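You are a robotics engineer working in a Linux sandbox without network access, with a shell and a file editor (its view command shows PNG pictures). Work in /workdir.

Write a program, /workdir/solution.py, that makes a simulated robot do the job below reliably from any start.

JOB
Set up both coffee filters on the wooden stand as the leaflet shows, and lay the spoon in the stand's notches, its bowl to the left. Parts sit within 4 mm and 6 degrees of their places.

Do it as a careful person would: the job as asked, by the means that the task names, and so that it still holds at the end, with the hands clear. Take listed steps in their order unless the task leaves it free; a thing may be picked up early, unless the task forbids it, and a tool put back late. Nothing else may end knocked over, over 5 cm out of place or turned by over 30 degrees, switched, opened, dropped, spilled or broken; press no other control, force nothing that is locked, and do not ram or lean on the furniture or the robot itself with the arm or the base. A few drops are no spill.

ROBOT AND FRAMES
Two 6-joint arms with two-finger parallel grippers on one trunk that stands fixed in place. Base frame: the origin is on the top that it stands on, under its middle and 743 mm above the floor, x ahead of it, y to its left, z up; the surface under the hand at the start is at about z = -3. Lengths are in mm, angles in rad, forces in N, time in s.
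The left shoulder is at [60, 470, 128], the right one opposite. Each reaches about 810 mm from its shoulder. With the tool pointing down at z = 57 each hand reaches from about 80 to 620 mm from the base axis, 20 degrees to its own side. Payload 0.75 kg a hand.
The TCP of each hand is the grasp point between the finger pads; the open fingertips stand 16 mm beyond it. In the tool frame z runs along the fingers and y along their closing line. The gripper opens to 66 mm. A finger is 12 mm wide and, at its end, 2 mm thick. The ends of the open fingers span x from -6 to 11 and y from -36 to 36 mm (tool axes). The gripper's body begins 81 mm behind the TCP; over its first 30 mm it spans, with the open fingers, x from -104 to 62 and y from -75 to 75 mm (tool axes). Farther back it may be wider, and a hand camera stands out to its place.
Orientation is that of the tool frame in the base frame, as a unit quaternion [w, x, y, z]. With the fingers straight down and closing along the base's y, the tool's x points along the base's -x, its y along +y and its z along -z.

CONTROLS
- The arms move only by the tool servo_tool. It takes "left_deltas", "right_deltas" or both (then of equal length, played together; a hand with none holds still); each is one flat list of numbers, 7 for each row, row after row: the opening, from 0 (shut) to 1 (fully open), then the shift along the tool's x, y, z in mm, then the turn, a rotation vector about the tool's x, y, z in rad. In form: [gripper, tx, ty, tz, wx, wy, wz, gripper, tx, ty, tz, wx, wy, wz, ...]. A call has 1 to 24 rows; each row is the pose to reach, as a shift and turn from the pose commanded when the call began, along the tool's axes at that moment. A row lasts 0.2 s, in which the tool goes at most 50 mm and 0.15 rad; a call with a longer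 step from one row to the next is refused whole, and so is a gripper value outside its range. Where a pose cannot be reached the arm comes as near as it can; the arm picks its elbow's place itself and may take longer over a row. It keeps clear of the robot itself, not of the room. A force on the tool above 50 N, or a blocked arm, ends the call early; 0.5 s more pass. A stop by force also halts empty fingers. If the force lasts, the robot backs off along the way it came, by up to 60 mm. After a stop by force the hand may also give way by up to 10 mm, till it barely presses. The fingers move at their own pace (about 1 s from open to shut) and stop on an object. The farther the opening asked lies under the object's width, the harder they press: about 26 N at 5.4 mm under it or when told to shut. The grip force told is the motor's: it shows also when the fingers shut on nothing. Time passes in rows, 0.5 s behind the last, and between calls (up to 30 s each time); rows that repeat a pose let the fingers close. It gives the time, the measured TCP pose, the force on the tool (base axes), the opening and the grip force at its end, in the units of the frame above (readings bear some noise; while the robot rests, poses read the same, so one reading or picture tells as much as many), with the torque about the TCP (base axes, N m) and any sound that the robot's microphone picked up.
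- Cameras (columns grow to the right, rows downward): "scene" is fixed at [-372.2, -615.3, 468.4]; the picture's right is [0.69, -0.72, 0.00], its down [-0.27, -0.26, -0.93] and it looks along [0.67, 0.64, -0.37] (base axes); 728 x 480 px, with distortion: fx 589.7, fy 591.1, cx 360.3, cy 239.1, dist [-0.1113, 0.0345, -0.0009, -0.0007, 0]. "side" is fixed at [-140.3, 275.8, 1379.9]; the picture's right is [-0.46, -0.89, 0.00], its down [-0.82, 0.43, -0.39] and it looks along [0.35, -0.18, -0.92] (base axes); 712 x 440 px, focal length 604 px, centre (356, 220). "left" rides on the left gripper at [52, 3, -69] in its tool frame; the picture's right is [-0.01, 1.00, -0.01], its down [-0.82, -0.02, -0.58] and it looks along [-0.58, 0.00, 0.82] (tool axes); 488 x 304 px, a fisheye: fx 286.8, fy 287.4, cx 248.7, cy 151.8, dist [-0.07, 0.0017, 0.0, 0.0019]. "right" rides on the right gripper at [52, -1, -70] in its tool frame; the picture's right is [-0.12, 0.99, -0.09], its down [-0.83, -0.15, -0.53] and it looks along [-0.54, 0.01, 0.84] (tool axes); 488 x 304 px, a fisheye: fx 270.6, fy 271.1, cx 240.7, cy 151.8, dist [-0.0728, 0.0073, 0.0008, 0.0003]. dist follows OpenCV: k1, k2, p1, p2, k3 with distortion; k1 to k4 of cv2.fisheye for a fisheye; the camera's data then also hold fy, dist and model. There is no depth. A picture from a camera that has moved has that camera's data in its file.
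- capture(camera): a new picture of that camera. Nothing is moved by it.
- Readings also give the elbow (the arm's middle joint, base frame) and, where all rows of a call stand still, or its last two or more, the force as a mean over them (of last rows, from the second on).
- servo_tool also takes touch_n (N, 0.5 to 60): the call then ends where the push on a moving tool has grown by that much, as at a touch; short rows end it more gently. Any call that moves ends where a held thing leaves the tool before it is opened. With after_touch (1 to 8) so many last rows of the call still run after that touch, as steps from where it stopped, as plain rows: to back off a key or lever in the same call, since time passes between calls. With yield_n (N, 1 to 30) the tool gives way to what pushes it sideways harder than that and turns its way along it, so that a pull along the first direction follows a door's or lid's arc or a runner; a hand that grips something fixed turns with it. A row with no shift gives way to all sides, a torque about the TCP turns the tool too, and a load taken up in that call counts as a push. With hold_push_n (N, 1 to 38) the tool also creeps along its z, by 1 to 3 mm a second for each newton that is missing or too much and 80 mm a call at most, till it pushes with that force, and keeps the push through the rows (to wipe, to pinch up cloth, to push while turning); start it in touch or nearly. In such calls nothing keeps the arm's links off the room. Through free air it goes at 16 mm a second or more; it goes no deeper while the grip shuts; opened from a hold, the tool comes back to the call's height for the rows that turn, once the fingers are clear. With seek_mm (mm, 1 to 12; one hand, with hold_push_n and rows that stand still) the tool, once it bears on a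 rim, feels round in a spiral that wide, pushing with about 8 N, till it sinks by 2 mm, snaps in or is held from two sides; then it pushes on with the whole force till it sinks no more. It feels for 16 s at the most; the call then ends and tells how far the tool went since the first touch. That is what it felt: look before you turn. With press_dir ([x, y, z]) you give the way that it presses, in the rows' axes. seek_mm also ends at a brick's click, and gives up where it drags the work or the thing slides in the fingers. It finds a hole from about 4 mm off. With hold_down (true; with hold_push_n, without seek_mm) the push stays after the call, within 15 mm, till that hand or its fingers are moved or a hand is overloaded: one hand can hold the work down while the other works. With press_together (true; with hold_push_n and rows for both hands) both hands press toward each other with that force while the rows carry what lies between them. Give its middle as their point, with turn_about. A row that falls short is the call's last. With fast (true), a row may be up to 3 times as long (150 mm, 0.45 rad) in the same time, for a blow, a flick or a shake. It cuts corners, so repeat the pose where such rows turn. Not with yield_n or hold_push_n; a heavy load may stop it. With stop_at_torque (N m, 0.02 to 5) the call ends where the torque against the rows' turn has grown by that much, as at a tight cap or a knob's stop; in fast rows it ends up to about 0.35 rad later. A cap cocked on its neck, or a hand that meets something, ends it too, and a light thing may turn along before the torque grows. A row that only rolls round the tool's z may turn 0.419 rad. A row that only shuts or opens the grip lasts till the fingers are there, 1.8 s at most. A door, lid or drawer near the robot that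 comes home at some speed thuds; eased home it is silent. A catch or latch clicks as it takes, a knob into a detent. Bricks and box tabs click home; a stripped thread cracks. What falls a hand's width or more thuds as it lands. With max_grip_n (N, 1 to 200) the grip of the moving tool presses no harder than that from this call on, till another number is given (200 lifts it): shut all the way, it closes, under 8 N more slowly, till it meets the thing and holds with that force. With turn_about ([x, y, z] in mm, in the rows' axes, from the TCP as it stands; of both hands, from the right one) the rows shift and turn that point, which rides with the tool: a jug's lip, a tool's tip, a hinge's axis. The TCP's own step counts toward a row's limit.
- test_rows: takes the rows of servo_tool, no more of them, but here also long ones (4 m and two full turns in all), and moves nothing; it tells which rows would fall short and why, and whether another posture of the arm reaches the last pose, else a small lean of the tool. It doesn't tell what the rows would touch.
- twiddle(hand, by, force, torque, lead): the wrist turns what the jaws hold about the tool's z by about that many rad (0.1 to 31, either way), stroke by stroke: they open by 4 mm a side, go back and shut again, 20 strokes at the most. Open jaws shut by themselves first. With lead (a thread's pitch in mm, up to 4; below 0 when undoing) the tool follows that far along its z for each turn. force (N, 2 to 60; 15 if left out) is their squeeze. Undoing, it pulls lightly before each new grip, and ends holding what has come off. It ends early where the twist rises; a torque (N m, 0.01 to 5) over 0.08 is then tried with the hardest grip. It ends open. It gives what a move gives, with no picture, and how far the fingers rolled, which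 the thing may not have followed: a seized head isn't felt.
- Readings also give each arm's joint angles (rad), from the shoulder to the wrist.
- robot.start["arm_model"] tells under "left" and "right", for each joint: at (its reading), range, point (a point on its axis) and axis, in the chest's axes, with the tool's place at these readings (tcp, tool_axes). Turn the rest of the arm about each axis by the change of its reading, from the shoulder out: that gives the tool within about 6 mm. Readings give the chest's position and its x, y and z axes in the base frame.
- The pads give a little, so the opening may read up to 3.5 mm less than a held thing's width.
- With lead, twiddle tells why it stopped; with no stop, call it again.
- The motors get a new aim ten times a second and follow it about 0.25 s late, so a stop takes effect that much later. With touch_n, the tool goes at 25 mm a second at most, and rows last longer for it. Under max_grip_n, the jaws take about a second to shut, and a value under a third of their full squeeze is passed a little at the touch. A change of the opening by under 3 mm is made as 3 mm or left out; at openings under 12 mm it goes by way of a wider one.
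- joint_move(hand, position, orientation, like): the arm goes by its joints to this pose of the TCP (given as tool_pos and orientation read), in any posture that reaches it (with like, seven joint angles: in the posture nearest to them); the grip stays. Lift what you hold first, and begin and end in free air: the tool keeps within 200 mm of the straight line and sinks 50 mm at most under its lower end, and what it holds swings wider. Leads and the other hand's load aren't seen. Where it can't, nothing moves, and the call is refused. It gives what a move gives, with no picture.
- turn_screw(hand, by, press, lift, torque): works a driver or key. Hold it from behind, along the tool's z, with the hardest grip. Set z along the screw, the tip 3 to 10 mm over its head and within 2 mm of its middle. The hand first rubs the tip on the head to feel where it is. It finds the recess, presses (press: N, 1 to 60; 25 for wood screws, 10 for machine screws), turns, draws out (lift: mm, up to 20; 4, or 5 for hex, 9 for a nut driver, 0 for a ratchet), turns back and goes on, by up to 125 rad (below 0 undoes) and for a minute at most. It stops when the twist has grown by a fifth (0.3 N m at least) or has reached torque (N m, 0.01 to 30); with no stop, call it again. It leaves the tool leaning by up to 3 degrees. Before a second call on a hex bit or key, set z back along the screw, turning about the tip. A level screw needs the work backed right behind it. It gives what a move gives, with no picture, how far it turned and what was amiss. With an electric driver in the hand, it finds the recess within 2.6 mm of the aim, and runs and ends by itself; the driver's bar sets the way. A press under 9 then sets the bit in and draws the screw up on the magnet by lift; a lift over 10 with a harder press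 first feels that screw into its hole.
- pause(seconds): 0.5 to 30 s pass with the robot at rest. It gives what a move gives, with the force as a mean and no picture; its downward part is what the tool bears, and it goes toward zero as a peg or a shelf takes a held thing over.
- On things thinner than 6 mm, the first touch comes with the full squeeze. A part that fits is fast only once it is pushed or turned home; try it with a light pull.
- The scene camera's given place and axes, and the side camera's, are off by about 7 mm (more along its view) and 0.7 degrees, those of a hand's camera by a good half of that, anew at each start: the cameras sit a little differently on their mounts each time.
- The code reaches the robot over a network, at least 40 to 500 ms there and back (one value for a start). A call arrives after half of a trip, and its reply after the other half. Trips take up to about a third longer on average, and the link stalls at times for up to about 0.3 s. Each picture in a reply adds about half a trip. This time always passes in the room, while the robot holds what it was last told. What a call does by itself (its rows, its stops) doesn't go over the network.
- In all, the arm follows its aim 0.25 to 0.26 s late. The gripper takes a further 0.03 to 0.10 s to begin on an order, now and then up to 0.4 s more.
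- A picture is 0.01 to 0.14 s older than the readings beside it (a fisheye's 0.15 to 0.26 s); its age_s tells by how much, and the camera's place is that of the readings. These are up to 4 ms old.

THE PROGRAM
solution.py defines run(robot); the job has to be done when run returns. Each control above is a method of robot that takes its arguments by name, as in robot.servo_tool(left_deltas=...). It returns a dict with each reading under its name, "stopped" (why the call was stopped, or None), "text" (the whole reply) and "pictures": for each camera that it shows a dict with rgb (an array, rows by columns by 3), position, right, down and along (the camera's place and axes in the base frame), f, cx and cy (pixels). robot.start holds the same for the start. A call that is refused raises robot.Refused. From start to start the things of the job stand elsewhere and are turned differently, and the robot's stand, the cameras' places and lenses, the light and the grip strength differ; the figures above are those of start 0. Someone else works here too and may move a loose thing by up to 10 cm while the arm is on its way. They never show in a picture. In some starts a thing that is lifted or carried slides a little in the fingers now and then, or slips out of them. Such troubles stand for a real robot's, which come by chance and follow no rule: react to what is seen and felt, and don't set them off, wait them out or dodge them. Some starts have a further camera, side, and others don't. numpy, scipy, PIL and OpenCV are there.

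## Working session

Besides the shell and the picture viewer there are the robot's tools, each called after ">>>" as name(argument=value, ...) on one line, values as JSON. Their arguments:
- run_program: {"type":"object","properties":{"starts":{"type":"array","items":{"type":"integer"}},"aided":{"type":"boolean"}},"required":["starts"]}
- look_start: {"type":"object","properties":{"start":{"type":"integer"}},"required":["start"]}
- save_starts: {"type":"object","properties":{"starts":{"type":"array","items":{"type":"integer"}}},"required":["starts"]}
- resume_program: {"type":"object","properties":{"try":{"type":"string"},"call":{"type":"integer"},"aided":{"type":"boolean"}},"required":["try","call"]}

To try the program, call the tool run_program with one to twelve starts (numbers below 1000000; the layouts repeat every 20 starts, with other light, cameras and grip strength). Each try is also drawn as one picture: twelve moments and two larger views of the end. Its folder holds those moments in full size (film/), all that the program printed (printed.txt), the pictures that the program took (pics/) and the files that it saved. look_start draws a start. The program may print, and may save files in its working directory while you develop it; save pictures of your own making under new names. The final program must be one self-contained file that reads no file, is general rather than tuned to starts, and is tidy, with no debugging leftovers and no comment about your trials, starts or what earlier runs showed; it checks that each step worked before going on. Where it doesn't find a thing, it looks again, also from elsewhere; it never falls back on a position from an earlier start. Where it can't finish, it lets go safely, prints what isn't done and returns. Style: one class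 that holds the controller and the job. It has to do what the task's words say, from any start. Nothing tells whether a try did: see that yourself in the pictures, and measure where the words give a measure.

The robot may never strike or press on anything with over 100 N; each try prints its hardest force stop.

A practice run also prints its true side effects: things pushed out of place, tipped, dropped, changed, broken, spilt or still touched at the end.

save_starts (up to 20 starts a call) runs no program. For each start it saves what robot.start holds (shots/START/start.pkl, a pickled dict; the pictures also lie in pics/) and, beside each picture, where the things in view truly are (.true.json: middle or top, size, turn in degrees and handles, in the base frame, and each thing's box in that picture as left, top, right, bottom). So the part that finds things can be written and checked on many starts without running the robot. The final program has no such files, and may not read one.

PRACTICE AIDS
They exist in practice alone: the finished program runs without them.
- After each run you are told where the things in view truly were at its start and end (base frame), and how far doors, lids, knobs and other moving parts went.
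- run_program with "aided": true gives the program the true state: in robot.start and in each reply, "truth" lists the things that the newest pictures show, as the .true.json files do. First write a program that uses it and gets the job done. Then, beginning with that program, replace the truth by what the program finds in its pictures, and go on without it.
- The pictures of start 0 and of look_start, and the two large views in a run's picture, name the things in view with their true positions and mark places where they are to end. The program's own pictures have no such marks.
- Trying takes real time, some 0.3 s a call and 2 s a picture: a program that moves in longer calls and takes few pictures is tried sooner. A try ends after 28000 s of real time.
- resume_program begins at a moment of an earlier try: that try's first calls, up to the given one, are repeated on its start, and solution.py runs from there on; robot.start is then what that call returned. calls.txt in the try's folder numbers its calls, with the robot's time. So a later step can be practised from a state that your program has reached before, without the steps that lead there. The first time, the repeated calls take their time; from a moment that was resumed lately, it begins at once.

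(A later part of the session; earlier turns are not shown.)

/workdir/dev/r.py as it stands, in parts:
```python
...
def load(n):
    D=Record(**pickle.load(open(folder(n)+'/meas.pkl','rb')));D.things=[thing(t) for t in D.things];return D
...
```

```bash
cd /workdir && cat src/30_fit.py src/50_plan.py
```

```text
# ---------------------------------------------------------------- shapes of the things
# A shape gives the edges that an eye sees, as rows of a point and a direction in the
# thing's own frame. That frame lies in the middle of the thing's underside.

def line(start, end, count, trim=0.1):
    start, end = np.array(start, float), np.array(end, float)
    share = np.linspace(trim, 1 - trim, count)[:, None]
    return np.c_[start + share * (end - start), np.tile(unit(end - start), (count, 1))]


def ring(eye, radius, height, count=48, facing=0, outside=None, inside=None):
    """A level circle: all of it, its near or far half, or what shows past another circle."""
    angle = np.arange(count) * 2 * np.pi / count
    outward = np.c_[np.cos(angle), np.sin(angle), 0 * angle]
    points = radius * outward + height * Z
    sight = unit(eye - points)
    seen = facing * (sight * outward).sum(1) >= 0.02 * abs(facing)
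    for other, sign in ((outside, 1), (inside, -1)):
        if other:
            passing = points + sight * (other[1] - height) / np.maximum(sight[:, 2:], 0.01)
            seen &= sign * (norm(passing[:, :2], axis=1) - other[0]) > 1
    return np.c_[points, np.cross(Z, outward)][seen]


def flanks(eye, low_radius, low, high_radius, high, count):
    """The two outlines of an upright cone."""
    radius = low_radius + (high_radius - low_radius) * (eye[2] - low) / (high - low)
    if radius > 0.8 * norm(eye[:2]):
        return np.zeros((0, 6))
    angles = bearing(eye) + np.array([-1, 1]) * np.arccos(radius / norm(eye[:2]))
    return np.vstack([line(low_radius * way + low * Z, high_radius * way + high * Z, count, 0.15)
                      for way in np.c_[np.cos(angles), np.sin(angles), [0, 0]]])


def unhidden(eye, edges, boxes):
    sight = eye - edges[:, :3] + 1e-9
    seen = np.ones(len(edges), bool)
    for low, high in np.array(boxes, float):
        passing = np.stack([low + 0.15 - edges[:, :3], high - 0.15 - edges[:, :3]]) / sight
        seen &= passing.max(0).min(1) < np.maximum(passing.min(0).max(1), 0)
    return edges[seen]


def glass_shape(eye):
    return [ring(eye, 29, 72, 40), ring(eye, 26.8, 72, 40), ring(eye, 24, 0, facing=1),
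            flanks(eye, 24, 0, 29, 72, 10), ring(eye, 23.3, 22.7, 96), ring(eye, 22.1, 9, 32, facing=1)]


def plate_shape(eye):
    return [ring(eye, 41, 7.5, 96, outside=(30, 19)), ring(eye, 30, 19, 28), ring(eye, 28.3, 19, 28),
            ring(eye, 30, 8.3, 28, facing=1), ring(eye, 28.3, 9, 28, inside=(28.3, 19))]


def cup_shape(eye):
    return [ring(eye, 24.9, 56), ring(eye, 27, 55.7), ring(eye, 26.5, 0, facing=1),
            flanks(eye, 26.5, 0, 26.5, 56, 10), ring(eye, 24.6, 19, inside=(24.9, 56))]


def disc_shape(eye):
    return [ring(eye, 22.5, 3, outside=(8, 25)), ring(eye, 5.7, 31.5, 16, facing=-1),
            ring(eye, 5.7, 19, 16, facing=1), flanks(eye, 6, 20, 6, 30, 3)]


def lid_shape(eye):
    return [ring(eye, 29.5, 9.2, 64, facing=-1, outside=(9, 21)), ring(eye, 29.5, 7.5, 64, facing=1),
            ring(eye, 7.5, 25, 20, facing=-1), ring(eye, 7.7, 13.4, 20, facing=1),
            flanks(eye, 7.9, 14, 7.9, 23, 3)]


def stand_shape(eye):
    edges = [line((-110, v, z), (110, v, z), 30, 0.02)
             for v, z in ((-65, 0), (-65, 10), (-22, 10), (-22, 16), (65, 16), (65, 0))]
    for u in (-110, 110):
        edges += [line((u, -65, 0), (u, 65, 0), 20), line((u, -65, 10), (u, -22, 10), 8),
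                  line((u, -22, 16), (u, 65, 16), 14)]
    boxes = [((-110, -65, 0), (110, 65, 10)), ((-110, -22, 0), (110, 65, 16))]
    for u in (-4, 54):
        boxes += [((u - 5, near, 0), (u + 5, far, top))
                  for near, far, top in ((-59, -35, 17.5), (-59, -56, 23.5), (-38, -35, 23.5))]
        for side in (-1, 1):
            edges += [line((u + 5 * side, -59, 10), (u + 5 * side, -35, 10), 6)]
            edges += [line((u - 5, 12 * side - 47, z), (u + 5, 12 * side - 47, z), 3, 0.2)
                      for z in (10, 23.5)]
    recesses = [circle + np.r_[middle, 0, 0, 0] for middle in RECESSES * (X + Y)
                for circle in (ring(eye - middle, 26, 16, 40), ring(eye - middle, 26, 10, 40, inside=(24.5, 16)))]
    return [unhidden(eye, np.vstack(edges), boxes), *recesses]


def bar_outline(eye, middle, half, rounding, counts):
    """The outline of a box with rounded edges."""
    middle, half, edges = np.array(middle, float), np.array(half, float), []
    for axis, count in zip(np.eye(3), counts):
        for side in (-1, 1) if abs(unit(eye - middle) @ axis) < 0.9 else ():
            corner = middle
            for _ in range(2):
                outward = side * unit(np.cross(axis, eye - corner))
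                corner = middle + np.sign(outward) * (half - rounding) + rounding * outward
            edges.append(line(corner - axis * half, corner + axis * half, count, 0.06 + 0.6 / count))
    return edges


def spoon_shape(eye):
    bowl = ring(eye, 1, 6, 28) * (14.9, 10.2, 1, 14.9, 10.2, 1)
    return [*bar_outline(eye, (0, 0, 5), (39.9, 5, 5), 2, (24, 5)),
            *bar_outline(eye, (-52, 0, 6), (11, 1.6, 1.6), 1.6, (6,)),
            np.c_[bowl[:, :3] - 80 * X, unit(bowl[:, 3:])]]


def leaflet_shape(eye):
    return [line((side, 0, 0), (side, 0, 300), 40, 0.03) for side in (-210, 210)]


def finger_shape(eye):
    return [line(np.multiply(start, (1, side, 1)) - FINGERTIP, np.multiply(end, (1, side, 1)) - FINGERTIP,
                 count, 1.2 / count)
            for side in (-1, 1)
            for start, end, count in (((7.8, 35.4, 16), (15.5, 54.6, -25), 16),
                                      ((7.8, 33.15, 16), (-1.8, 33.15, 16), 5),
                                      ((-1.8, 33.15, 16), (-20.2, 38.95, -25), 16))]


def tube(inner, outer, low, high):
    return 0, 0, 0, 0, inner or -outer, outer, low, high


def block(x, y, half_length, half_width, low, high):
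    rounding = min(4, half_length, half_width)
    return x, y, half_length - rounding, half_width - rounding, -rounding, rounding, low, high


def kind(name, shape, solids, **traits):
    solids = np.array(solids, float)
    angles = (np.arange(12) + 0.5) * 30 * DEG
    hull = np.array([(*(solid[:2] + np.sign(way) * solid[2:4] + way * solid[5]), z) for solid in solids
                     for way in np.c_[np.cos(angles), np.sin(angles)] for z in solid[6:]])
    return Record(name=name, shape=shape, solids=solids, hull=hull, **traits)


# middle: height of most edges; clarity: usual agreement of its edges with a picture;
# grip: where the fingertips hold it; width: how wide it is there; gape: opening to take it;
# rests: its height over the part beneath; sink: how deep it goes into that part.
STAND = kind("stand", stand_shape,
             [block(0, 0, 111, 66, 0, 10), block(0, 21.5, 111, 44, 0, 16),
              block(-4, -47, 5, 12, 0, 23.5), block(54, -47, 5, 12, 0, 23.5)],
             round=False, middle=10, clarity=0.78, grip=(-4, -47, 12), width=24, gape=34, sink=0)
GLASS = kind("glass", glass_shape, [tube(0, 26, 0, 25), tube(23.5, 27.5, 25, 50), tube(25.5, 29, 50, 72)],
             round=True, middle=45, clarity=0.57, grip=(0, 0, 58), width=56, gape=72, rests=0, sink=6)
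PLATE = kind("plate", plate_shape, [tube(0, 25, 0, 9), tube(0, 41, 6, 8.5), tube(28.3, 30, 8, 19)],
             round=True, middle=12, clarity=0.78, grip=(0, 29.2, 11.5), width=1.7, gape=24, rests=66, sink=6)
CUP = kind("cup", cup_shape, [tube(0, 26.5, 0, 19), tube(24.8, 27, 0, 56)],
           round=True, middle=45, clarity=0.73, grip=(0, 0, 42), width=53, gape=72, rests=9, sink=10)
DISC = kind("press disc", disc_shape, [tube(0, 22.5, 0, 2), tube(0, 3, 0, 19), tube(0, 6, 19, 32)],
            round=True, middle=5, clarity=0.82, grip=(0, 0, 24.5), width=12, gape=32, rests=19, sink=37)
LID = kind("lid", lid_shape, [tube(0, 23, 0, 12), tube(0, 29.5, 6, 10), tube(0, 8, 12, 25)],
           round=True, middle=10, clarity=0.87, grip=(0, 0, 16), width=16, gape=36, rests=31, sink=6)
SPOON = kind("spoon", spoon_shape,
             [block(0, 0, 40, 5, 0, 10), block(-52, 0, 14, 2, 4, 8), block(-80, 0, 15, 10, 3, 8)],
             round=False, middle=5, clarity=0.75, grip=(-8, 0, 2.5), width=10, gape=28, sink=6)
LEAFLET = kind("leaflet", leaflet_shape, [block(0, 60, 212, 66, -20, 310)])
SPOON_REST = kind("spoon rest", None, [block(0, 0, 45, 16, -13, -9), block(-29, 0, 5, 12, -13, 6),
                                       block(29, 0, 5, 12, -13, 6)])
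ROOM = kind("table and wall", None, [block(0, 0, 1500, 1500, -100, 5), block(0, 300, 1500, 100, 0, 1000)])
TRUNK = kind("trunk", None, [tube(0, 66, -20, 60), tube(0, 48, 60, 110), tube(0, 32, 110, 700)])
SHOULDER = kind("shoulder", None, [block(-50, 0, 162, 110, -20, 20), tube(0, 100, 0, 85), tube(0, 75, 0, 180)])
STACK = [GLASS, PLATE, CUP, DISC, LID]


def clearance(thing, points):
    """How far the points are from the thing; below zero inside it."""
    local = transform(inv(thing.frame), points)[..., None, :] / thing.scale
    solids = thing.kind.solids
    radius = norm(np.maximum(np.abs(local[..., :2] - solids[:, :2]) - solids[:, 2:4], 0), axis=-1)
    aside = np.maximum(solids[:, 4] - radius, radius - solids[:, 5])
    above = np.maximum(solids[:, 6] - local[..., 2], local[..., 2] - solids[:, 7])
    gaps = np.hypot(np.maximum(aside, 0), np.maximum(above, 0)) + np.minimum(np.maximum(aside, above), 0)
    return gaps.min(-1) * thing.scale


def gap_to(things, points):
    """How near each set of points comes to the things, up to 25 mm."""
    gaps = np.full(points.shape[:-1], 25.0)
    x, y, z = np.moveaxis(points, -1, 0).copy()
    for thing in things:
        hull = transform(thing.frame, thing.scale * thing.kind.hull)
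        low, high = hull.min(0) - 27, hull.max(0) + 27
        near = (x > low[0]) & (x < high[0]) & (y > low[1]) & (y < high[1]) & (z < high[2])
        gaps[near] = np.minimum(gaps[near], clearance(thing, points[near]))
    return gaps.min(-1)


def middle_of(thing):
    return thing.frame[:3, 3] + thing.frame[:3, 2] * thing.kind.middle * thing.scale


def changed(record, **changes):
    return Record(**{**vars(record), **changes})


# ---------------------------------------------------------------- fitting shapes to pictures

def find_edges(tone, pixels, normals, reach):
    """How far along each normal the strongest edge lies, and its contrast."""
    steps = np.arange(-reach - 1, reach + 1.01, 0.25)
    track, along = pixels[:, None] + normals[:, None] * steps[:, None], normals[:, None, ::-1] * (1, -1)
    profile = sum(sample(tone, track + k * along, cv2.INTER_CUBIC) for k in (-1, 0, 1)) / 3
    slope = norm(profile[:, 6:] - profile[:, :-6], axis=2)
    best = slope[:, 1:-1].argmax(1) + 1
    before, peak, after = (slope[np.arange(len(best)), best + k] for k in (-1, 0, 1))
    true_peak = (peak >= before) & (peak >= after)
    between = 0.125 * (before - after) / np.minimum(before - 2 * peak + after, -1e-9)
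    return steps[best + 3] + between * true_peak, peak * true_peak


def drawn_edges(view, thing):
    """The thing's edges that a view should show: points, pixels and normals in the picture."""
    eye = (inv(thing.frame) @ view.camera)[:3, 3] / thing.scale
    edges = np.vstack(thing.kind.shape(eye))
    points = transform(thing.frame, thing.scale * edges[:, :3])
    pixels, ahead = project(view.lens, view.camera,
                            np.stack([points, points + 0.1 * edges[:, 3:] @ thing.frame[:3, :3].T]))
    seen = sample(view.free, pixels[None], cv2.INTER_NEAREST)[0] > 0
    if view.hiders:
        sight = unit(view.camera[:3, 3] - points)[:, None] * np.arange(4, 130, 4)[:, None]
        seen &= gap_to(view.hiders, points[:, None] + sight) > 0.7
    return points[seen], pixels[seen], unit(ahead - pixels)[seen, ::-1] * (1, -1)


def fit(thing, views, spread, reaches, wobble=VIEW_SPREAD):
    """The thing, moved onto its edges in the views.

    spread tells how far it may turn, shift and grow; wobble how far each camera may be off.
    """
    start, thing = thing, Record(**vars(thing))
    change = np.zeros(7)
    for reach in reaches:
        normal, pull = np.diag(1 / np.square(spread)), -change / np.square(spread)
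        for view in views:
            points, pixels, normals = drawn_edges(view, thing)
            if len(points) < 12:
                continue
            offsets, contrast = find_edges(view.tone, pixels, normals, reach)
            weights = (np.minimum(contrast / 0.06, 1) / (1 + (3 * offsets / reach) ** 2) / max(0.5, reach / 3)) ** 2
            shifted = project(view.lens, view.camera, points[:, None] + 0.01 * np.eye(3))
            slopes = ((shifted - pixels[:, None]) * normals[:, None]).sum(2) / 0.01
            levers = points - thing.frame[:3, 3]
            rows = np.c_[np.cross(levers, slopes), slopes, (levers * slopes).sum(1),
                         np.cross(points - view.camera[:3, 3], slopes), slopes, offsets]
            sums = rows.T @ (rows * weights[:, None])
            sums -= sums[:, 7:13] @ np.linalg.solve(sums[7:13, 7:13] + np.diag(1 / wobble ** 2), sums[7:13])
            normal, pull = normal + sums[:7, :7], pull + sums[:7, 13]
        change += np.linalg.solve(normal, pull)
        thing.frame = about(start.frame[:3, 3], pose(change[:3], change[3:6])) @ start.frame
        thing.scale = start.scale * (1 + change[6])
    return thing


# ---------------------------------------------------------------- planning

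def hand_points(width):
    """Points all over the hand, in the tool's frame."""
    cuts = finger_corners(width)
    cuts = np.concatenate([cuts, (cuts[:, :3] + cuts[:, 1:4]) / 2], 1)
    parts = [cuts, (cuts[:, :, :2] + cuts[:, :, 2:]) / 2]
    for box in HAND:
        parts.append(np.stack(np.meshgrid(*[np.linspace(a, b, (b - a) // 25 + 2) for a, b in box]), -1))
    return np.vstack([part.reshape(-1, 3) for part in parts])


def strain(arm, tools, rise):
    """How awkward each pose is for the arm, also that much higher; infinite out of reach."""
    tools = np.stack([tools, moved(tools, rise * Z)])
    joints, room = joints_for(arm, tools)
    cost = ((np.maximum(62 * DEG - joints[..., 2], 0) / (9 * DEG)) ** 2 + (joints[..., 3] / (25 * DEG)) ** 2
            + (joints[..., 5] / (150 * DEG)) ** 4)
    return np.where((room > 0.02) & (np.abs(to_polar(arm, tools)[..., 3]) < 172 * DEG), cost, np.inf).max(0)


def crowding(tools, width, things, wish=12.0, least=1.0):
    """How tight it is for the hand to come down to each pose; infinite where it would touch."""
    points = transform(tools, hand_points(width))
    gap = np.min([gap_to(things, points + rise * Z) for rise in (0, 7, 20, 45)], 0)
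    return np.where(gap > least, 9 * np.maximum(1 - gap / wish, 0) ** 2, np.inf)


def grasps(part):
    """The ways to hold a part, as tool poses in its frame."""
    turns = (0, np.pi) if part.kind in (STAND, PLATE, SPOON) else (0,)
    return np.array([pose(turn * Z, part.scale * np.array(part.kind.grip) + 3 * abs(np.sin(lean)) * Z)
                     @ pose(lean * Y) @ TOOL_DOWN @ pose(shift=-FINGERTIP)
                     for turn, lean in product(turns, np.arange(-35, 36, 7) * DEG)])


def open_width(part):
    return min(part.kind.gape, FULL_OPENING)


def release_width(part):
    return np.clip(part.scale * part.kind.width + (5.5 if part.kind in (DISC, SPOON) else 12), 13, FULL_OPENING)


def grip_depth(part):
    """How far the fingertips reach down past the part's top."""
    return (transform(part.frame, part.scale * part.kind.hull)[:, 2].max()
            - transform(part.frame, part.scale * part.kind.grip[2] * Z[None])[0, 2]
            + np.sin(tilt_of(part.frame)) * abs(part.kind.grip[1]))


def pick_options(arm, part, holds, things):
    """For each hold the best tool pose to take the part, and its cost."""
    tools = part.frame @ (HEADINGS if part.kind.round else HEADINGS[:1]) @ holds[:, None]
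    costs = (strain(arm, tools, grip_depth(part) + HOVER) + crowding(tools, open_width(part), things)
             + crowding(tools, open_width(part), [part], 2.5, 0.3) / 3)
    return tools[np.arange(len(holds)), costs.argmin(1)], costs.min(1)


def place_options(arm, part, holds, seat, things):
    """For each hold the best pose of the part on its seat, and its cost.

    A round part may face any way; the spoon may be let go rolled a little, and falls flat.
    """
    rolls = np.array([0, 8, 15, 20, 25, 30] if part.kind is SPOON else [0]) * DEG
    frames = seat @ (HEADINGS if part.kind.round else about(5 * Z, pose(rolls[:, None] * X)))
    tools = frames @ holds[:, None]
    costs = (strain(arm, tools, part.kind.sink + HOVER) + (1 + tools[..., 2, 2]) * 15
             + crowding(tools, release_width(part), things, 5 if part.kind is DISC else 8, 0))
    return frames[costs.argmin(1)], costs.min(1)


def plan_move(arms, part, seat, things):
    """The arm and grasp that best take the part to the seat."""
    if sits(part, seat):
        return Record(part=part, seat=seat, cost=-100)
    holds, plans = grasps(part), []
    for arm in arms:
        tools, costs = pick_options(arm, part, holds, things)
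        if np.isfinite(costs).any():
            costs = costs + place_options(arm, part, holds, seat, things)[1]
        plans.append(Record(arm=arm, part=part, seat=seat, hold=inv(part.frame) @ tools[costs.argmin()],
                            cost=costs.min() + norm((seat - part.frame)[:2, 3]) / 100))
    return min(plans, key=lambda plan: plan.cost)


def viewpoint(arm, thing, things, like, unlike=()):
    """A tool pose for a close look at the thing: turned like one pose, and from elsewhere than some views."""
    leans = pose(np.arange(-36, 37, 12)[:, None] * DEG * Y)
    ahead = np.array([[15, 0, -80], [25, 0, -115], [35, 0, -160]]) * (1.6 if thing.kind is STAND else 1)
    tools = (pose(shift=middle_of(thing)) @ HEADINGS @ leans[:, None] @ TOOL_DOWN @ pose(shift=ahead)[:, None, None])
    sight = (tools @ arm.mount)[..., :3, 3] - middle_of(thing)
    path = middle_of(thing) + sight[..., None, :] * np.linspace(0.3, 1, 8)[:, None]
    costs = (strain(arm, tools, 0) + crowding(tools, FULL_OPENING, things + [thing], 25, 10)
             + 8 * (1 - unit(sight)[..., 2]) + norm(sight, axis=-1) / 30 + 4 * (gap_to(things, path) < 8)
             + norm(turn_of(tools @ inv(like)), axis=-1) / 2)
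    for view in unlike:
        costs += 12 * np.maximum(1 - norm(unit(sight) - unit(view.camera[:3, 3] - middle_of(thing)), axis=-1) / 0.8, 0)
    if not np.isfinite(costs.min()):
        raise RuntimeError(f"the {thing.kind.name} cannot be looked at")
    return tools[np.unravel_index(costs.argmin(), costs.shape)]


def sweep(arm, first, last, pull=0.0):
    """Joint angles round the shoulder between two tool poses, drawn in by pull and where the arm is short."""
    share = np.linspace(0, 1, 25)[:, None]
    polar = (1 - share) * to_polar(arm, first) + share * to_polar(arm, last)
    polar[:, 1] -= pull * np.sin(np.pi * share[:, 0])
    wrist = from_polar(arm, polar)[:, :3] @ (0, 0, -200, 1) - arm.points[1]
    polar[:, 1] -= np.maximum(norm(wrist[:, :2], axis=1) - np.sqrt(np.maximum(594 ** 2 - wrist[:, 2] ** 2, 0)), 0)
    return np.clip(joints_for(arm, from_polar(arm, polar))[0], *arm.limits.T)


def plan_route(arm, goal, points, things):
    """Three legs, up, across and down, that keep the points clear of the things."""
    start, best, least = tool_at(arm, arm.joints), None, np.inf
    for lift, pull in sorted(product((0, 20, 45, 75, 110, 150), (0, 60, 130)), key=sum):
        if lift + pull >= least:
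            break
        top = max(start[2, 3], goal[2, 3]) + lift
        high = [moved(tool, (top - tool[2, 3]) * Z) for tool in (start, goal)]
        legs = np.array([sweep(arm, start, high[0]), sweep(arm, *high, pull), sweep(arm, high[1], goal)])
        gaps = gap_to(things, transform(tool_at(arm, legs), points))
        cost = lift + pull + 2 * ((25 - gaps.min(1)) ** 2).sum() + 0.2 * ((25 - gaps[1]) ** 2).sum()
        if cost < least and min(gaps[0, -1], gaps[1:].min()) > 0 and np.abs(np.diff(legs, axis=1)).max() < 0.5:
            best, least = legs, cost
    if best is None:
        raise RuntimeError("there is no free way for the hand")
    return best


def timed(arm, joints, pace):
    """Rows along a leg, easing in and out, at most pace mm a row."""
    tools = tool_at(arm, joints)
    stretch = np.abs(np.diff(joints[:, 2])) / np.sin(np.clip(joints[1:, 2] - 0.2, 0.2, np.pi / 2))
    steps = np.max([norm(np.diff(tools[:, :3, 3], axis=0), axis=1), 300 * stretch,
                    330 * norm(turn_of(tools[1:] @ inv(tools[:-1])), axis=1)], 0)
    gone = np.r_[0, np.cumsum(steps)]
    rows = int(np.ceil(gone[-1] / pace * np.pi / 2 + min(gone[-1] / 10, 2)))
    marks = gone[-1] * (1 - np.cos(np.linspace(0, np.pi, rows + 1)[1:])) / 2
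    return np.transpose([np.interp(marks, gone, column) for column in joints.T])


def gate(arm, place, height, sink):
    """The point at that height from which a swing of the shoulder alone enters a seat in its middle."""
    outward = (place - arm.points[1]) * (X + Y)
    rise = place[2] - arm.points[1, 2] + np.array([height, min(0.7 * sink, height / 2)])
    return place + height * Z + outward * np.diff(rise ** 2) / (2 * outward @ outward) * (height < 20)


def sits(part, seat):
    """Whether the part lies well on the seat."""
    off = inv(seat) @ part.frame
    turn = tilt_of(off) if part.kind.round else norm(turn_of(off))
    return norm(off[:2, 3]) < 3 and abs(off[2, 3]) < 2.8 and turn < 4 * DEG
```

```bash
cd /workdir && cat src/35_find.py src/40_cal.py dev/log.py lg; cat dev/hook6.py
```

```text
def agreement(thing, views, blur=0.0, motions=np.eye(4)[None]):
    """How well the thing's edges, under each motion, run along edges of the views (1 at best)."""
    total, count = np.zeros(len(motions)), 0
    for view in views:
        points, _, normals = drawn_edges(view, thing)
        if len(points) < 12:
            continue
        every = 2 if blur else 1
        sigma = blur / PIXEL / norm(points.mean(0) - view.camera[:3, 3])
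        field = cv2.GaussianBlur(view.field, (0, 0), sigma) if blur else view.field
        pixels = project(view.lens, view.camera, transform(motions, points[::every]))
        total += (sample(field, pixels) * -doubled(normals[::every])).sum((1, 2))
        count += pixels.shape[1]
    return total / max(count, 40)


def search(thing, views, spread, tries=200):
    """The best of many poses round the thing's, drawn ever closer to the better ones."""
    random, blur = np.random.default_rng(0), max(spread[3:6].max() / 3, 0.7)
    changes, best = np.zeros((1, 7)), thing
    for share in (1, 0.5, 0.3, 0.15):
        changes = np.r_[changes, random.choice(changes, tries) + share * spread * random.normal(size=(tries, 7))]
        rigid = about(middle_of(thing), pose(changes[:, :3], changes[:, 3:6])) @ thing.frame
        scales = thing.scale * (1 + changes[:, 6])
        grown = rigid.copy()
        grown[:, :3, :3] *= (scales / best.scale)[:, None, None]
        order = np.argsort(-agreement(best, views, blur * share ** 0.5, grown @ inv(best.frame)))
        best, changes = changed(thing, frame=rigid[order[0]], scale=scales[order[0]]), changes[order[:12]]
    return best


def views_of(thing, views, count=7):
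    """The views that show most of the thing, and from nearest."""
    worth = np.array([len(drawn_edges(view, thing)[0]) / norm(middle_of(thing) - view.camera[:3, 3]) ** 2
                      for view in views])
    return [views[n] for n in np.argsort(-worth)[:count] if worth[n] > 0]


# ---------------------------------------------------------------- finding things on the table

def level_field(views, height):
    """The edges on which the views agree at this height, as seen from above."""
    cells = [8 * np.arange(count // 8) + 3.5 for count in MAP_SIZE]
    flat = np.stack(np.meshgrid(*cells), -1) * MAP_CELL + MAP_CORNER
    points = np.dstack([flat, np.full(flat.shape[:2], height)])
    total, weights = 0, 0.3
    for view in views:
        sight = view.camera[:3, 3] - points
        pixels = cv2.resize(project(view.lens, view.camera, points).astype(np.float32), MAP_SIZE)
        weight = unit(sight)[..., 2] ** 2 * np.minimum(1, 350 / norm(sight, axis=2))
        weight = cv2.resize(weight.astype(np.float32), MAP_SIZE) * sample(view.free, pixels)
        total, weights = total + edge_field(sample(view.tone, pixels)) * weight[..., None], weights + weight
    field = cv2.GaussianBlur(total / weights[..., None], (0, 0), 1)
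    return fft.fft2(field[..., 0] + 1j * field[..., 1])


def likely_places(sort, levels, floors, scales, count):
    """Where the edges, seen from above, look most like a thing of this sort."""
    eyes = 300 * np.array([(0.5, 0.1, 1), (-0.1, 0.5, 1), (-0.5, -0.1, 1), (0.1, -0.5, 1)])
    edges = np.vstack([part for eye in eyes for part in sort.shape(eye)])
    versions = list(product([0] if sort.round else np.arange(0, 360, 6) * DEG, floors, scales))
    best, chosen = np.full(MAP_SIZE[::-1], -1.0), np.zeros(MAP_SIZE[::-1], int)
    for n, (yaw, floor, scale) in enumerate(versions):
        points = transform(pose(yaw * Z, floor * Z), scale * edges[:, :3])
        ways = doubled(transform(pose(yaw * Z), edges[:, 3:])) @ (1, 1j)
        cells, heights, spectrum = np.round(points / MAP_CELL).astype(int), 6 * np.round(points[:, 2] / 6), 0
        for height in np.unique(heights[np.abs(ways) > 0.5]):
            pattern, here = np.zeros(best.shape, np.complex64), heights == height
            np.add.at(pattern, (cells[here, 1], cells[here, 0]), ways[here])
            spectrum = spectrum + levels(height) * fft.fft2(pattern).conj()
        score = fft.ifft2(spectrum).real / len(edges)
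        chosen[score > best], best = n, np.maximum(best, score)
    peaks = np.argwhere(best == ndimage.maximum_filter(best, 15))
    places = []
    for row, column in sorted(peaks, key=lambda peak: -best[tuple(peak)])[:count]:
        yaw, floor, scale = versions[chosen[row, column]]
        frame = pose(yaw * Z, np.r_[MAP_CORNER + MAP_CELL * np.array([column, row]), floor])
        places.append(Record(kind=sort, frame=frame, scale=scale))
        places[-1].first = best[row, column]  #DEV
    return places


def doubt(tilt=0.0, yaw=0.0, aside=0.0, height=0.0, size=0.0):
    """How far a thing may be off, in degrees, mm and as a share of its size."""
    return np.array([tilt * DEG, tilt * DEG, yaw * DEG, aside, aside, height, size]) + 1e-6


def pin_down(guesses, views, spread):
    """The thing where the views show it near one of the guesses, with how like itself it looks."""
    best, views = changed(guesses[0], likeness=0.0), views_of(guesses[0], views)
    if best.kind.round:
        spread = spread * [1, 1, 1e-4, 1, 1, 1, 1]
    for guess in guesses if views else ():
        found = fit(search(guess, views, spread), views, spread, (3, 2.5, 2, 1.5, 1.2))
        found.likeness = agreement(found, views)[0] / found.kind.clarity
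        best = found if found.likeness > best.likeness else best
    return best


def tilts(thing, angle):
    """The thing as it stands, and leaning to six sides."""
    turns = [angle * DEG * (np.cos(way) * X + np.sin(way) * Y) for way in np.arange(6) * 60 * DEG]
    return [thing] + [changed(thing, frame=frame) for frame in about(middle_of(thing), pose(turns)) @ thing.frame]


def find_stand(views):
    levels = cache(lambda height: level_field(views, height))
    found = [pin_down([place, changed(place, frame=place.frame @ pose(np.pi * Z))], views, doubt(0.5, 2, 3, 4, 0.02))
             for place in likely_places(STAND, levels, [4], [0.95, 1, 1.05], 3)]
    return max(found, key=lambda stand: stand.likeness)


def find_parts(wanted, views, stand, known, fixtures, least):
    """Parts of the wanted sorts that the views show, apart from the known things."""
    def is_new(thing, others):
        return all(norm((middle_of(thing) - middle_of(other))[:2]) > 35 for other in others)

    def is_missing(sort, others):
        return sum(other.kind is sort for other in others) < sum(other is sort for other in wanted)

    levels = cache(lambda height: level_field(views, height))
    places, found, parts = [], [], []
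    for sort in (sort for sort in STACK + [SPOON] if is_missing(sort, [])):
        floors = stand.frame[2, 3] + np.array([-9, 0, 14] if sort.round else [0, 13])
        likely = likely_places(sort, levels, floors, [stand.scale], 16 if sort.round else 4)
        places += enumerate(place for place in likely if gap_to(fixtures, middle_of(place)[None] + 15 * Z) > 0)
    # A glass's faint edges fit other round things too, so glasses are looked for last.
    for _, place in sorted(places, key=lambda entry: (entry[1].kind is GLASS, entry[0])):
        sure = [part for part in found if part.likeness > 0.92]
        if is_new(place, known + sure) and (is_missing(place.kind, sure) or place.kind is GLASS):
            found.append(pin_down(tilts(place, 17), views, doubt(5, 0, 4, 4)) if place.kind.round
                         else pin_down([place], views, doubt(2, 3, 3, 3)))
    find_parts.info = found  #DEV
    for part in sorted(found, key=lambda part: -part.likeness * (0.72 if part.kind is GLASS else 1)):
        if part.likeness > least and is_new(part, known + parts) and is_missing(part.kind, parts):
            parts.append(part)
    return parts


def find_leaflet(views, points, stand):
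    """The leaflet's face: the plane of the printed features, then its outline."""
    table = stand.frame[2, 3] - BOARD
    points = points[(points[:, 0] > stand.frame[0, 3] + 70) & (points[:, 2] > table + 15) & (points[:, 2] < 280)]
    rows, weights = np.c_[np.ones(len(points)), points[:, 1], points[:, 2] - table], np.ones(len(points))
    for tolerance in np.geomspace(40, 3, 12):
        plane = np.linalg.lstsq(rows * weights[:, None], points[:, 0] * weights, rcond=None)[0]
        weights = 1 / (1 + ((rows @ plane - points[:, 0]) / tolerance) ** 2)
    middle = np.percentile(points[weights > 0.5, 1], [5, 95]).mean()
    along = unit(np.array([plane[1], 1, 0]))
    frame = pose(bearing(-along) * Z, (plane[0] + plane[1] * middle, middle, table)) @ pose(-np.arctan(plane[2]) * X)
    leaflet = Record(kind=LEAFLET, frame=frame, scale=1.0)
    shifts = pose(shift=np.arange(-80, 81, 2)[:, None] * along)
    find_leaflet.info = agreement(leaflet, views, 2, shifts), np.arctan(plane[2]) / DEG, (weights > .5).mean()  #DEV
    return changed(leaflet, frame=shifts[agreement(leaflet, views, 2, shifts).argmax()] @ frame)


# ---------------------------------------------------------------- calibration

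def fit_mount(arm, views):
    """Correct the camera's place on the hand by the outline of the open fingers."""
    tone = np.sqrt(np.mean([view.rgb for view in views], 0, np.float32) / 255)
    mean = Record(lens=views[0].lens, camera=arm.mount, tone=tone, hiders=[], free=np.ones(tone.shape[:2], np.uint8))
    fingers = Record(kind=Record(shape=finger_shape), frame=pose(shift=FINGERTIP), scale=1.0)
    fingers = fit(fingers, [mean], np.r_[[0.15 * DEG] * 3, 3, 3, 3, 1e-6],
                  (24, 20, 16, 12, 8, 6, 4, 3, 2, 2, 1.5, 1.5), VIEW_SPREAD / 100)
    arm.mount = pose(shift=FINGERTIP) @ inv(fingers.frame) @ arm.mount
    for view in views:
        mask_view(view)
        place_view(view)


def match_features(views):
    """Features seen in three views or more, as view, feature and sight line of each sighting."""
    sift = cv2.SIFT_create(contrastThreshold=0.02, enable_precise_upscale=True)
    rays, looks, pairs = [], [], []
    for view in views:
        marks, look = sift.detectAndCompute(cv2.cvtColor(view.rgb, cv2.COLOR_RGB2GRAY), view.free)
        look = np.ones((0, 128)) if look is None else look
        rays.append(sight_lines(view.lens, np.reshape([mark.pt for mark in marks], (-1, 2))))
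        looks.append(np.sqrt(look / look.sum(1, keepdims=True)))
    first = np.cumsum([0] + [len(look) for look in looks])
    for i, j in combinations([n for n, look in enumerate(looks) if len(look) >= 12], 2):
        alike = looks[i] @ looks[j].T
        best, (second, nearest) = alike.argmax(1), 1 - np.partition(alike, -2)[:, -2:].T
        here = np.flatnonzero((nearest < 0.6 * second) & (alike.argmax(0)[best] == np.arange(len(best))))
        one, other = views[i].camera, views[j].camera
        skew = np.cross(rays[i][here] @ one[:3, :3].T, rays[j][best[here]] @ other[:3, :3].T)
        here = here[np.abs(skew @ unit((one - other)[:3, 3])) < 0.15]
        if len(here) >= 12:
            flat = [ray[:, :2] / ray[:, 2:] for ray in (rays[i][here], rays[j][best[here]])]
            agree = cv2.findEssentialMat(*flat, np.eye(3), cv2.RANSAC, 0.999, PIXEL)[1]
            if agree is not None and agree.sum() >= 12:
                here = here[agree[:, 0] > 0]
                pairs.extend(zip(first[i] + here, first[j] + best[here]))
    links = sparse.coo_matrix((np.ones(len(pairs)), np.reshape(pairs, (-1, 2)).T), (first[-1],) * 2)
    feature = connected_components(links, directed=False)[1]
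    keep = np.bincount(feature)[feature] >= 3
    return (np.repeat(np.arange(len(views)), np.diff(first))[keep],
            np.unique(feature[keep], return_inverse=True)[1], np.vstack(rays)[keep])


def camera_slopes(arms, views):
    """How each view's camera turns and shifts with each error of the arms."""
    slopes = np.zeros((len(views), 6, len(arms), len(ARM_SPREAD)))
    for a, arm in enumerate(arms):
        own = [n for n, view in enumerate(views) if view.arm is arm]
        joints = np.array([views[n].joints for n in own])
        cameras = tool_at(arm, joints) @ camera_on_tool(arm)
        for k, step in enumerate(1e-5 * np.eye(len(ARM_SPREAD))):
            varied = Record(**{**vars(arm), "errors": arm.errors + step})
            after = tool_at(varied, joints) @ camera_on_tool(varied)
            slopes[own, :, a, k] = np.c_[turn_of(after @ inv(cameras)), (after - cameras)[:, :3, 3]] / 1e-5
    return slopes.reshape(6 * len(views), -1)


def block_rows(blocks, columns, count):
    """A sparse matrix with one block in each row of blocks."""
    shape = len(blocks) * blocks.shape[1], count * blocks.shape[2]
    return sparse.bsr_matrix((blocks, columns, np.arange(len(blocks) + 1)), shape).tocsr()


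def calibrate(arms, views):
    """Find the arms' errors by bundle adjustment; give the room's points that were fixed well."""
    seen_in, feature, rays = match_features(views)
    count = feature.max() + 1
    gather = sparse.csr_matrix((np.ones(len(feature)), (feature, np.arange(len(feature)))))
    sideways = unit(np.cross(rays, Y))
    across = np.stack([sideways, np.cross(rays, sideways)], 1)
    spread = np.r_[np.tile(ARM_SPREAD, len(arms)), np.tile(VIEW_SPREAD, len(views))]
    errors = np.concatenate([arm.errors for arm in arms] + [np.zeros(6 * len(views))])
    weights, distance = np.ones(len(rays)), np.full(len(rays), 400.0)
    for tolerance in np.maximum(0.6, 30 * 0.72 ** np.arange(24)):
        cameras = np.array([about(view.camera[:3, 3], pose(wobble[:3], wobble[3:])) @ view.camera
                            for view, wobble in zip(views, errors[-6 * len(views):].reshape(-1, 6))])
        eyes, planes = cameras[seen_in, :3, 3], across @ np.swapaxes(cameras[seen_in, :3, :3], 1, 2)
        ahead = np.cross(planes[:, 0], planes[:, 1])
        for _ in range(2):
            stiff = (np.swapaxes(planes, 1, 2) @ planes + 1e-5 * np.eye(3)) * (weights / distance ** 2)[:, None, None]
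            total = (gather @ stiff.reshape(-1, 9)).reshape(-1, 3, 3)
            guesses = (stiff @ (eyes + distance[:, None] * ahead)[..., None])[..., 0]
            points = np.linalg.solve(total, (gather @ guesses)[..., None])[..., 0]
            sight = points[feature] - eyes
            distance = np.clip(norm(sight, axis=1), 120, 5000)
            misses = (planes @ unit(sight)[..., None])[..., 0] / PIXEL
            weights = (1 + (norm(misses, axis=1) / tolerance) ** 2) ** -1.5
        trust = np.sqrt(weights)[:, None] / max(0.35, tolerance / 3)
        by_point = (planes / PIXEL - misses[..., None] * unit(sight)[:, None]) * (trust / distance[:, None])[..., None]
        by_camera = np.concatenate([np.cross(by_point, sight[:, None]), -by_point], 2)
        looseness = inv((gather @ (np.swapaxes(by_point, 1, 2) @ by_point).reshape(-1, 9)).reshape(-1, 3, 3) + 1e-6 * np.eye(3))
        rows = sparse.hstack([block_rows(by_camera, seen_in, len(views)), (misses * trust).reshape(-1, 1)]).tocsr()
        coupling = rows.T @ block_rows(by_point, feature, count)
        sums = (rows.T @ rows - coupling @ block_rows(looseness, np.arange(count), count) @ coupling.T).toarray()
        slopes = np.c_[camera_slopes(arms, views), np.eye(6 * len(views))]
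        errors = errors - np.linalg.solve(slopes.T @ sums[:-1, :-1] @ slopes + np.diag(spread ** -2),
                                          slopes.T @ sums[:-1, -1] + errors / spread ** 2)
        for arm, found in zip(arms, errors[:-6 * len(views)].reshape(len(arms), -1)):
            arm.errors = found
        for view in views:
            place_view(view)
    calibrate.info = seen_in, norm(misses, axis=1), inv(slopes.T @ sums[:-1, :-1] @ slopes + np.diag(spread ** -2)), errors  #DEV
    return points[(np.trace(looseness, axis1=1, axis2=2) < 25) & (gather @ (weights > 0.3) >= 3)]


# ---- dev hook: logs to log.txt, measurements to meas.pkl
import pickle, time, traceback
np.set_printoptions(precision=1, suppress=True, linewidth=170)
_L=[];_M=[];_S=dict(calls=0,clock=0,truth=None,pics=0,last=None);_T=[]
def _log(*a): _L.append(f"{_S['calls']:4d} "+' '.join(str(x) for x in a))
def _thing(t): return dict(kind=t.kind.name,frame=t.frame.copy(),scale=t.scale,likeness=getattr(t,'likeness',None))
class _Robot:
    def __init__(s,r): s.r=r; s.start=r.start; s.Refused=r.Refused
    def capture(s,camera):
        r=s.r.capture(camera=camera);_S['calls']+=1;_S['pics']+=1;_S['truth']=r.get('truth');return r
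    def servo_tool(s,**k):
        r=s.r.servo_tool(**k);_S['calls']+=1;_S['clock']=r['clock'];_S['last']=r
        n='left' if 'left_deltas' in k else 'right'
        _T.append((_S['calls'],n,len(k[n+'_deltas'])//7,r[n+'_tool_pos'],r[n+'_joint angles'],r[n+'_ft_force'],r[n+'_gripper_width'],r[n+'_grip_force']))
        if r['stopped']: _log('  STOP',r['stopped'],r[n+'_ft_force'],r[n+'_gripper_width'])
        for key in r:
            if 'sound' in key or 'heard' in key: _log('  SOUND',key,r[key])
        return r
def _wrap(name,after=None,before=None):
    f=getattr(CoffeeSetter,name,None)
    if f is None: return
    def g(self,*a,**k):
        n=_S['calls'];b=before(self,*a,**k) if before else None
        try: r=f(self,*a,**k)
        except RuntimeError as e:
            if not hasattr(e,'seen'): e.seen=1;_log('  FAIL',name,e)
            raise
        if after: after(self,r,_S['calls']-n,b,*a,**k)
        return r
    setattr(CoffeeSetter,name,g)
_V=[]
def _a_look(self,v,n,b,arm):
    v.id=len(_V);v.call=_S['calls'];v.truth=_S['truth'];_V.append(Record(view=v if not self.stand else changed(v,tone=None,field=None,free=None)))
def _a_meas(self,r,n,b,thing,views,spread,guesses=None):
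    _M.append(dict(prior=_thing(thing),seen=_thing(r),views=[v.id for v in views],spread=spread,held=views[-1].arm.load is thing,others=[_thing(t) for t in [self.stand]+self.parts if t is not thing]))
    _log('  meas',thing.kind.name,[v.id for v in views],f"like {r.likeness:.2f} d",middle_of(r)-middle_of(thing),f"tilt {tilt_of(thing.frame)/DEG:.1f}>{tilt_of(r.frame)/DEG:.1f}")
_wrap('look',_a_look);_wrap('measure',_a_meas)
_wrap('creep',lambda self,r,n,b,arm,point,target,*a,**k:_log('  creep',n,'from',b,'to',target-transform(tool_at(arm,arm.joints),point[None])[0],f'j3 {arm.joints[2]/DEG:.0f}'),
      lambda self,arm,point,target,*a,**k:target-transform(tool_at(arm,arm.joints),point[None])[0])
_wrap('heave',lambda self,r,n,b,arm,rise:_log(f'  heave {rise:.1f} went',(tool_at(arm,arm.joints)-b)[:3,3],_S['last'][arm.name+'_ft_force']),lambda self,arm,rise:tool_at(arm,arm.joints))
_wrap('grip',lambda self,r,n,b,arm,o,*a,**k:_log(f'  grip {o:.0f} -> {arm.width}',_S['last'][arm.name+'_grip_force'],(tool_at(arm,arm.joints)-b)[:3,3]),lambda self,arm,*a,**k:tool_at(arm,arm.joints))
_wrap('pick',None,lambda self,arm,part,hold,*a:_log('PICK',part.kind.name,arm.name,part.frame[:3,3],f'tilt {tilt_of(part.frame)/DEG:.0f} polar',to_polar(arm,part.frame@hold)/[DEG,1,1,DEG,DEG,DEG]))
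_wrap('place',lambda self,r,n,b,arm,seat,*a:_log('  placed off',b.frame[:3,3]-seat[:3,3],'polar',to_polar(arm,tool_at(arm,arm.joints))/[DEG,1,1,DEG,DEG,DEG]),lambda self,arm,*a:arm.load)
_wrap('set_up',lambda self,r,n,b,m:_log('DONE',m.part.kind.name,(inv(self.stand.frame)@m.part.frame)[:3,3]/self.stand.scale,f'tilt {tilt_of(m.part.frame)/DEG:.1f} calls {n}'))
_wrap('survey',lambda self,r,n,b:_log('SURVEY stand',self.stand.frame[:3,3],f'{bearing(self.stand.frame[:3,0])/DEG:.0f} s {self.stand.scale:.3f} like {self.stand.likeness:.2f}',' '.join(f'{p.kind.name[:2]}{p.likeness:.2f}' for p in self.parts)))
_C=[];_wrap('__init__',lambda self,*a:_C.append(self))
_run=run
def run(robot):
    t0=time.time()
    try: _run(_Robot(robot))
    except Exception: _log(traceback.format_exc());print(traceback.format_exc()[-200:])
    end=robot.capture(camera='scene').get('truth') if 'truth' in robot.start else None
    print(f"calls {_S['calls']} pics {_S['pics']} clock {_S['clock']:.0f} real {time.time()-t0:.0f} cpu {time.process_time():.0f}")
    open('log.txt','w').write('\n'.join(_L)+'\n');c=_C[0]
    views=[dict(arm=v.arm.name,lens=v.lens,width=v.width,rgb=cv2.imencode('.png',v.rgb)[1],joints=v.joints,call=v.call,truth=v.truth) for v in (w.view for w in _V)]
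    pickle.dump(dict(arms=[changed(a,load=None) for a in c.arms],views=views,meas=_M,trace=_T,start=robot.start.get('truth'),end=end,things=[_thing(t) for t in c.things()],
                     mounts=[make_arm(robot.start,a.name).mount for a in c.arms]),open('meas.pkl','wb'))
#!/bin/bash
# lg RUN_START from to : compact log
f=$(printf "/workdir/runs/%03d_start%s/log.txt" ${1%_*} ${1#*_}); awk -v a=${2:-0} -v b=${3:-99999} '$1>=a&&$1<=b' $f | sed 's/  */ /g;s/\[ /[/g;s/ \]/]/g;s/press //;s/^ //' | cut -c1-110

import pickle
def run(robot):
    c=CoffeeSetter(robot);log=[];rng=np.random.default_rng(1);pt=np.array([0,0,35.])
    for arm in c.arms:
        d=to_polar(arm,tool_at(arm,arm.joints));d[1:3]=280;c.travel(arm,from_polar(arm,d))
    c.make_way()
    arm=c.arms[int(robot.start['left_tool_pos'][0]>300)]
    for r,z,p in ((565,190,-22),(450,150,0),(625,130,-35),(230,130,0),(500,210,-6)):
      for var in 'AWWV':
        g=c.station(arm,rng.uniform(18,22),r,z,rng.uniform(-30,30),p)
        c.travel(arm,c.station(arm,10,400,rng.choice([170,250]),0,-10));c.travel(arm,moved(g,28*Z));g=moved(g,rng.normal(size=3)*(X+Y));tr=[];n=None
        for k in range(40):
            t=tool_at(arm,arm.joints);e=((g-t)@np.r_[pt,1])[:3];h=-e[2];a=norm(e[:2]);tr.append(e)
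            if n is None and -3<h-10<1.5 and a<.55: n=k
            if n is not None and h<0: break
            J=forward(arm,arm.joints)[1];Lv=J[3:]+np.cross(J[:3].T,t[:3,:3]@pt).T
            lat=.7*e[:2]*min(1,1.5/a);dz=-2.5 if n is not None else -np.clip(h-10,-2.5,2.5)*(not -3<h-10<1.5)
            if n is not None:
                st=np.zeros(6);st[1]=dz/Lv[2,1];lat=lat-Lv[:2]@st
            else:
                st=np.linalg.solve(J,np.r_[0,0,0,lat*(var=='A'),dz]);st[[1,2,4]]/=max(1,abs(J[5,2:]@st[2:])/2.5)
            if var!='A' or n is not None:
                j=[0,4] if var=='V' else [3,4];st[j]+=np.linalg.solve(Lv[:2,j],lat)
            if not c.send(arm,np.tile(st,(2,1))): print('stop')
        log.append((var,r,n,np.array(tr)@pose(to_polar(arm,g)[0]*Z)[:3,:3],norm(turn_of(t@inv(g)))/DEG))
    pickle.dump(log,open('fr.pkl','wb'))
```

```bash
cd /workdir && ./mk && ls runs | tail -8 && python3 - <<'E'
import pickle,glob,numpy as np
np.set_printoptions(precision=1,suppress=True,linewidth=200)
for f in sorted(glob.glob('runs/024*/fr.pkl')):
    for var,r,n,tr,turn in pickle.load(open(f,'rb')):
        if var=='A': continue
        print(var,r,n,len(tr),f'turn {turn:.1f}','lat',np.linalg.norm(tr[n:,:2],axis=1) if n is not None else None,'h',-tr[n:,2] if n is not None else None)
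E
```

```text
021_start1
021_start3
022_start10
023_start1
023_start10
023_start15
024_start2
024_start3
W 565 10 18 turn 2.2 lat [0.4 0.4 1.5 1.5 1.4 0.8 1.1 1.7] h [ 7.1  7.1  6.7  6.7  5.9  4.2  1.6 -1. ]
W 565 6 16 turn 3.3 lat [0.5 0.4 1.9 1.5 0.7 0.4 0.7 0.7 0.9 0.8] h [11.2 11.  10.2 10.3  6.4  4.   3.8  0.9  0.4 -5.7]
V 565 24 33 turn 2.2 lat [0.4 0.9 0.  0.  0.1 1.3 0.5 0.7 1. ] h [ 7.6  8.   8.4  8.5  9.8 10.2  8.2  3.9 -0.5]
W 450 18 26 turn 1.6 lat [0.4 0.1 0.2 0.1 0.5 0.5 0.6 0.2] h [ 7.7  6.9  6.8  6.8  5.   3.8  1.5 -1.7]
W 450 8 16 turn 1.2 lat [0.4 0.6 0.3 0.5 0.6 1.2 0.5 0.1] h [ 9.9  8.7  7.6  7.6  6.8  2.1  1.3 -1.4]
V 450 7 16 turn 2.7 lat [0.2 0.6 0.6 0.7 0.5 0.9 0.2 0.8 0.5] h [10.2  9.2  9.2  9.1  7.4  5.3  3.8  0.5 -4.9]
W 625 6 15 turn 1.4 lat [0.2 0.1 0.1 0.2 0.2 0.9 1.  0.9 0.5] h [10.  10.   7.8  7.8  6.8  6.3  2.9  2.6 -0.3]
W 625 4 15 turn 2.8 lat [0.3 0.8 1.4 1.4 2.1 1.1 1.  0.6 0.2 0.2 1.1] h [11.1 11.2  9.2  9.2 11.1  9.3  9.2  6.2  2.1  0.9 -3.6]
V 625 3 14 turn 2.4 lat [0.3 0.9 0.9 0.9 0.4 1.2 1.6 0.8 0.6 0.8 0.5] h [ 9.3  8.5  8.5  8.5  9.2  9.7  7.1  2.4  0.   0.6 -0.9]
W 230 18 23 turn 1.7 lat [0.5 0.7 0.4 0.3 0.7] h [ 7.9  6.9  4.   0.7 -2. ]
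W 230 8 13 turn 1.8 lat [0.5 1.3 0.8 0.5 0.3] h [ 9.4  6.5  3.9  1.9 -0.1]
V 230 15 20 turn 1.5 lat [0.5 0.9 0.8 0.4 0.6] h [ 7.7  6.9  4.7  2.4 -0.6]
W 500 9 19 turn 2.1 lat [0.1 1.7 1.2 0.9 0.9 0.5 0.5 1.2 0.3 0.7] h [10.1  9.1  9.1  8.7  8.6  8.5  8.1  3.   2.2 -1.6]
W 500 10 19 turn 3.1 lat [0.3 0.9 1.1 0.5 0.4 0.3 0.9 0.7 0.4] h [10.7  8.5  8.1  8.1  7.   6.6  1.3  1.2 -2.7]
V 500 9 16 turn 2.5 lat [0.2 1.5 1.4 0.7 0.8 1.1 0.6] h [ 7.1  6.3  6.6  6.5  6.5  3.6 -1.4]
W 565 9 17 turn 1.7 lat [0.5 0.5 0.4 1.  0.9 0.5 0.5 1.6] h [10.9  7.6  7.2  6.8  2.9  3.   1.2 -4.2]
W 565 9 16 turn 2.7 lat [0.2 0.2 0.4 0.6 0.5 0.4 0.5] h [10.3  8.1  7.   4.2  4.2  0.3 -3.4]
V 565 7 18 turn 2.1 lat [0.3 1.  0.2 0.4 1.  0.3 0.7 1.  0.4 0.2 1.1] h [ 9.9  9.8 10.1 10.1 12.5 12.8 12.5  6.2  3.6  2.8 -1.1]
W 450 10 17 turn 1.9 lat [0.3 0.4 0.3 0.3 0.2 0.3 1.3] h [10.2 10.1 10.1  9.5  5.8  5.3 -0.6]
W 450 8 18 turn 2.1 lat [0.5 0.8 0.8 0.8 0.3 0.6 0.2 0.5 0.3 1. ] h [10.2  8.5  8.4  8.   7.8  5.3  3.1  1.7  0.  -5.6]
V 450 7 16 turn 2.3 lat [0.3 0.5 0.5 0.5 1.1 0.9 1.2 0.9 0.6] h [10.4  9.9  9.9  8.3  7.8  3.9  2.1  1.6 -3. ]
W 625 19 26 turn 1.0 lat [0.3 1.4 0.7 1.2 0.8 0.7 0.6] h [ 7.5  5.8  4.3  4.4  3.2  1.  -1.2]
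W 625 4 15 turn 2.5 lat [0.5 1.  1.1 1.7 0.7 1.1 1.2 0.2 1.  1.1 0.7] h [10.6 11.  11.  12.7  9.9  9.1  6.7  6.7  5.5  2.5 -0.6]
V 625 14 22 turn 1.8 lat [0.4 0.5 1.5 0.4 1.1 1.  0.3 0.5] h [10.1  9.8  8.   7.8  4.9  2.3  1.1 -1.1]
W 230 9 14 turn 2.3 lat [0.5 1.4 1.3 0.7 0.5] h [ 8.4  6.1  4.3  0.7 -2.1]
W 230 6 12 turn 3.0 lat [0.5 0.9 0.8 0.4 0.6 0.5] h [11.2  7.5  5.6  3.7  0.5 -1.2]
V 230 6 12 turn 1.9 lat [0.5 0.9 0.8 0.6 0.3 0.1] h [11.   7.6  5.   3.1  0.  -3.1]
W 500 11 21 turn 2.2 lat [0.5 0.3 0.5 1.5 1.5 0.5 0.9 0.5 0.5 0.3] h [ 9.9  7.5  4.2  5.6  5.6  5.6  5.4  3.   0.7 -1.5]
W 500 7 16 turn 3.3 lat [0.5 0.6 1.6 1.6 0.4 0.7 0.3 0.9 0.4] h [11.2 10.2 10.3 10.3 10.6  8.9  4.2  2.7 -1.4]
V 500 14 22 turn 3.1 lat [0.3 0.2 0.3 1.2 0.7 0.2 1.  0.5] h [ 8.6  8.5  8.5  7.4  6.1  1.9  1.  -3.5]
```

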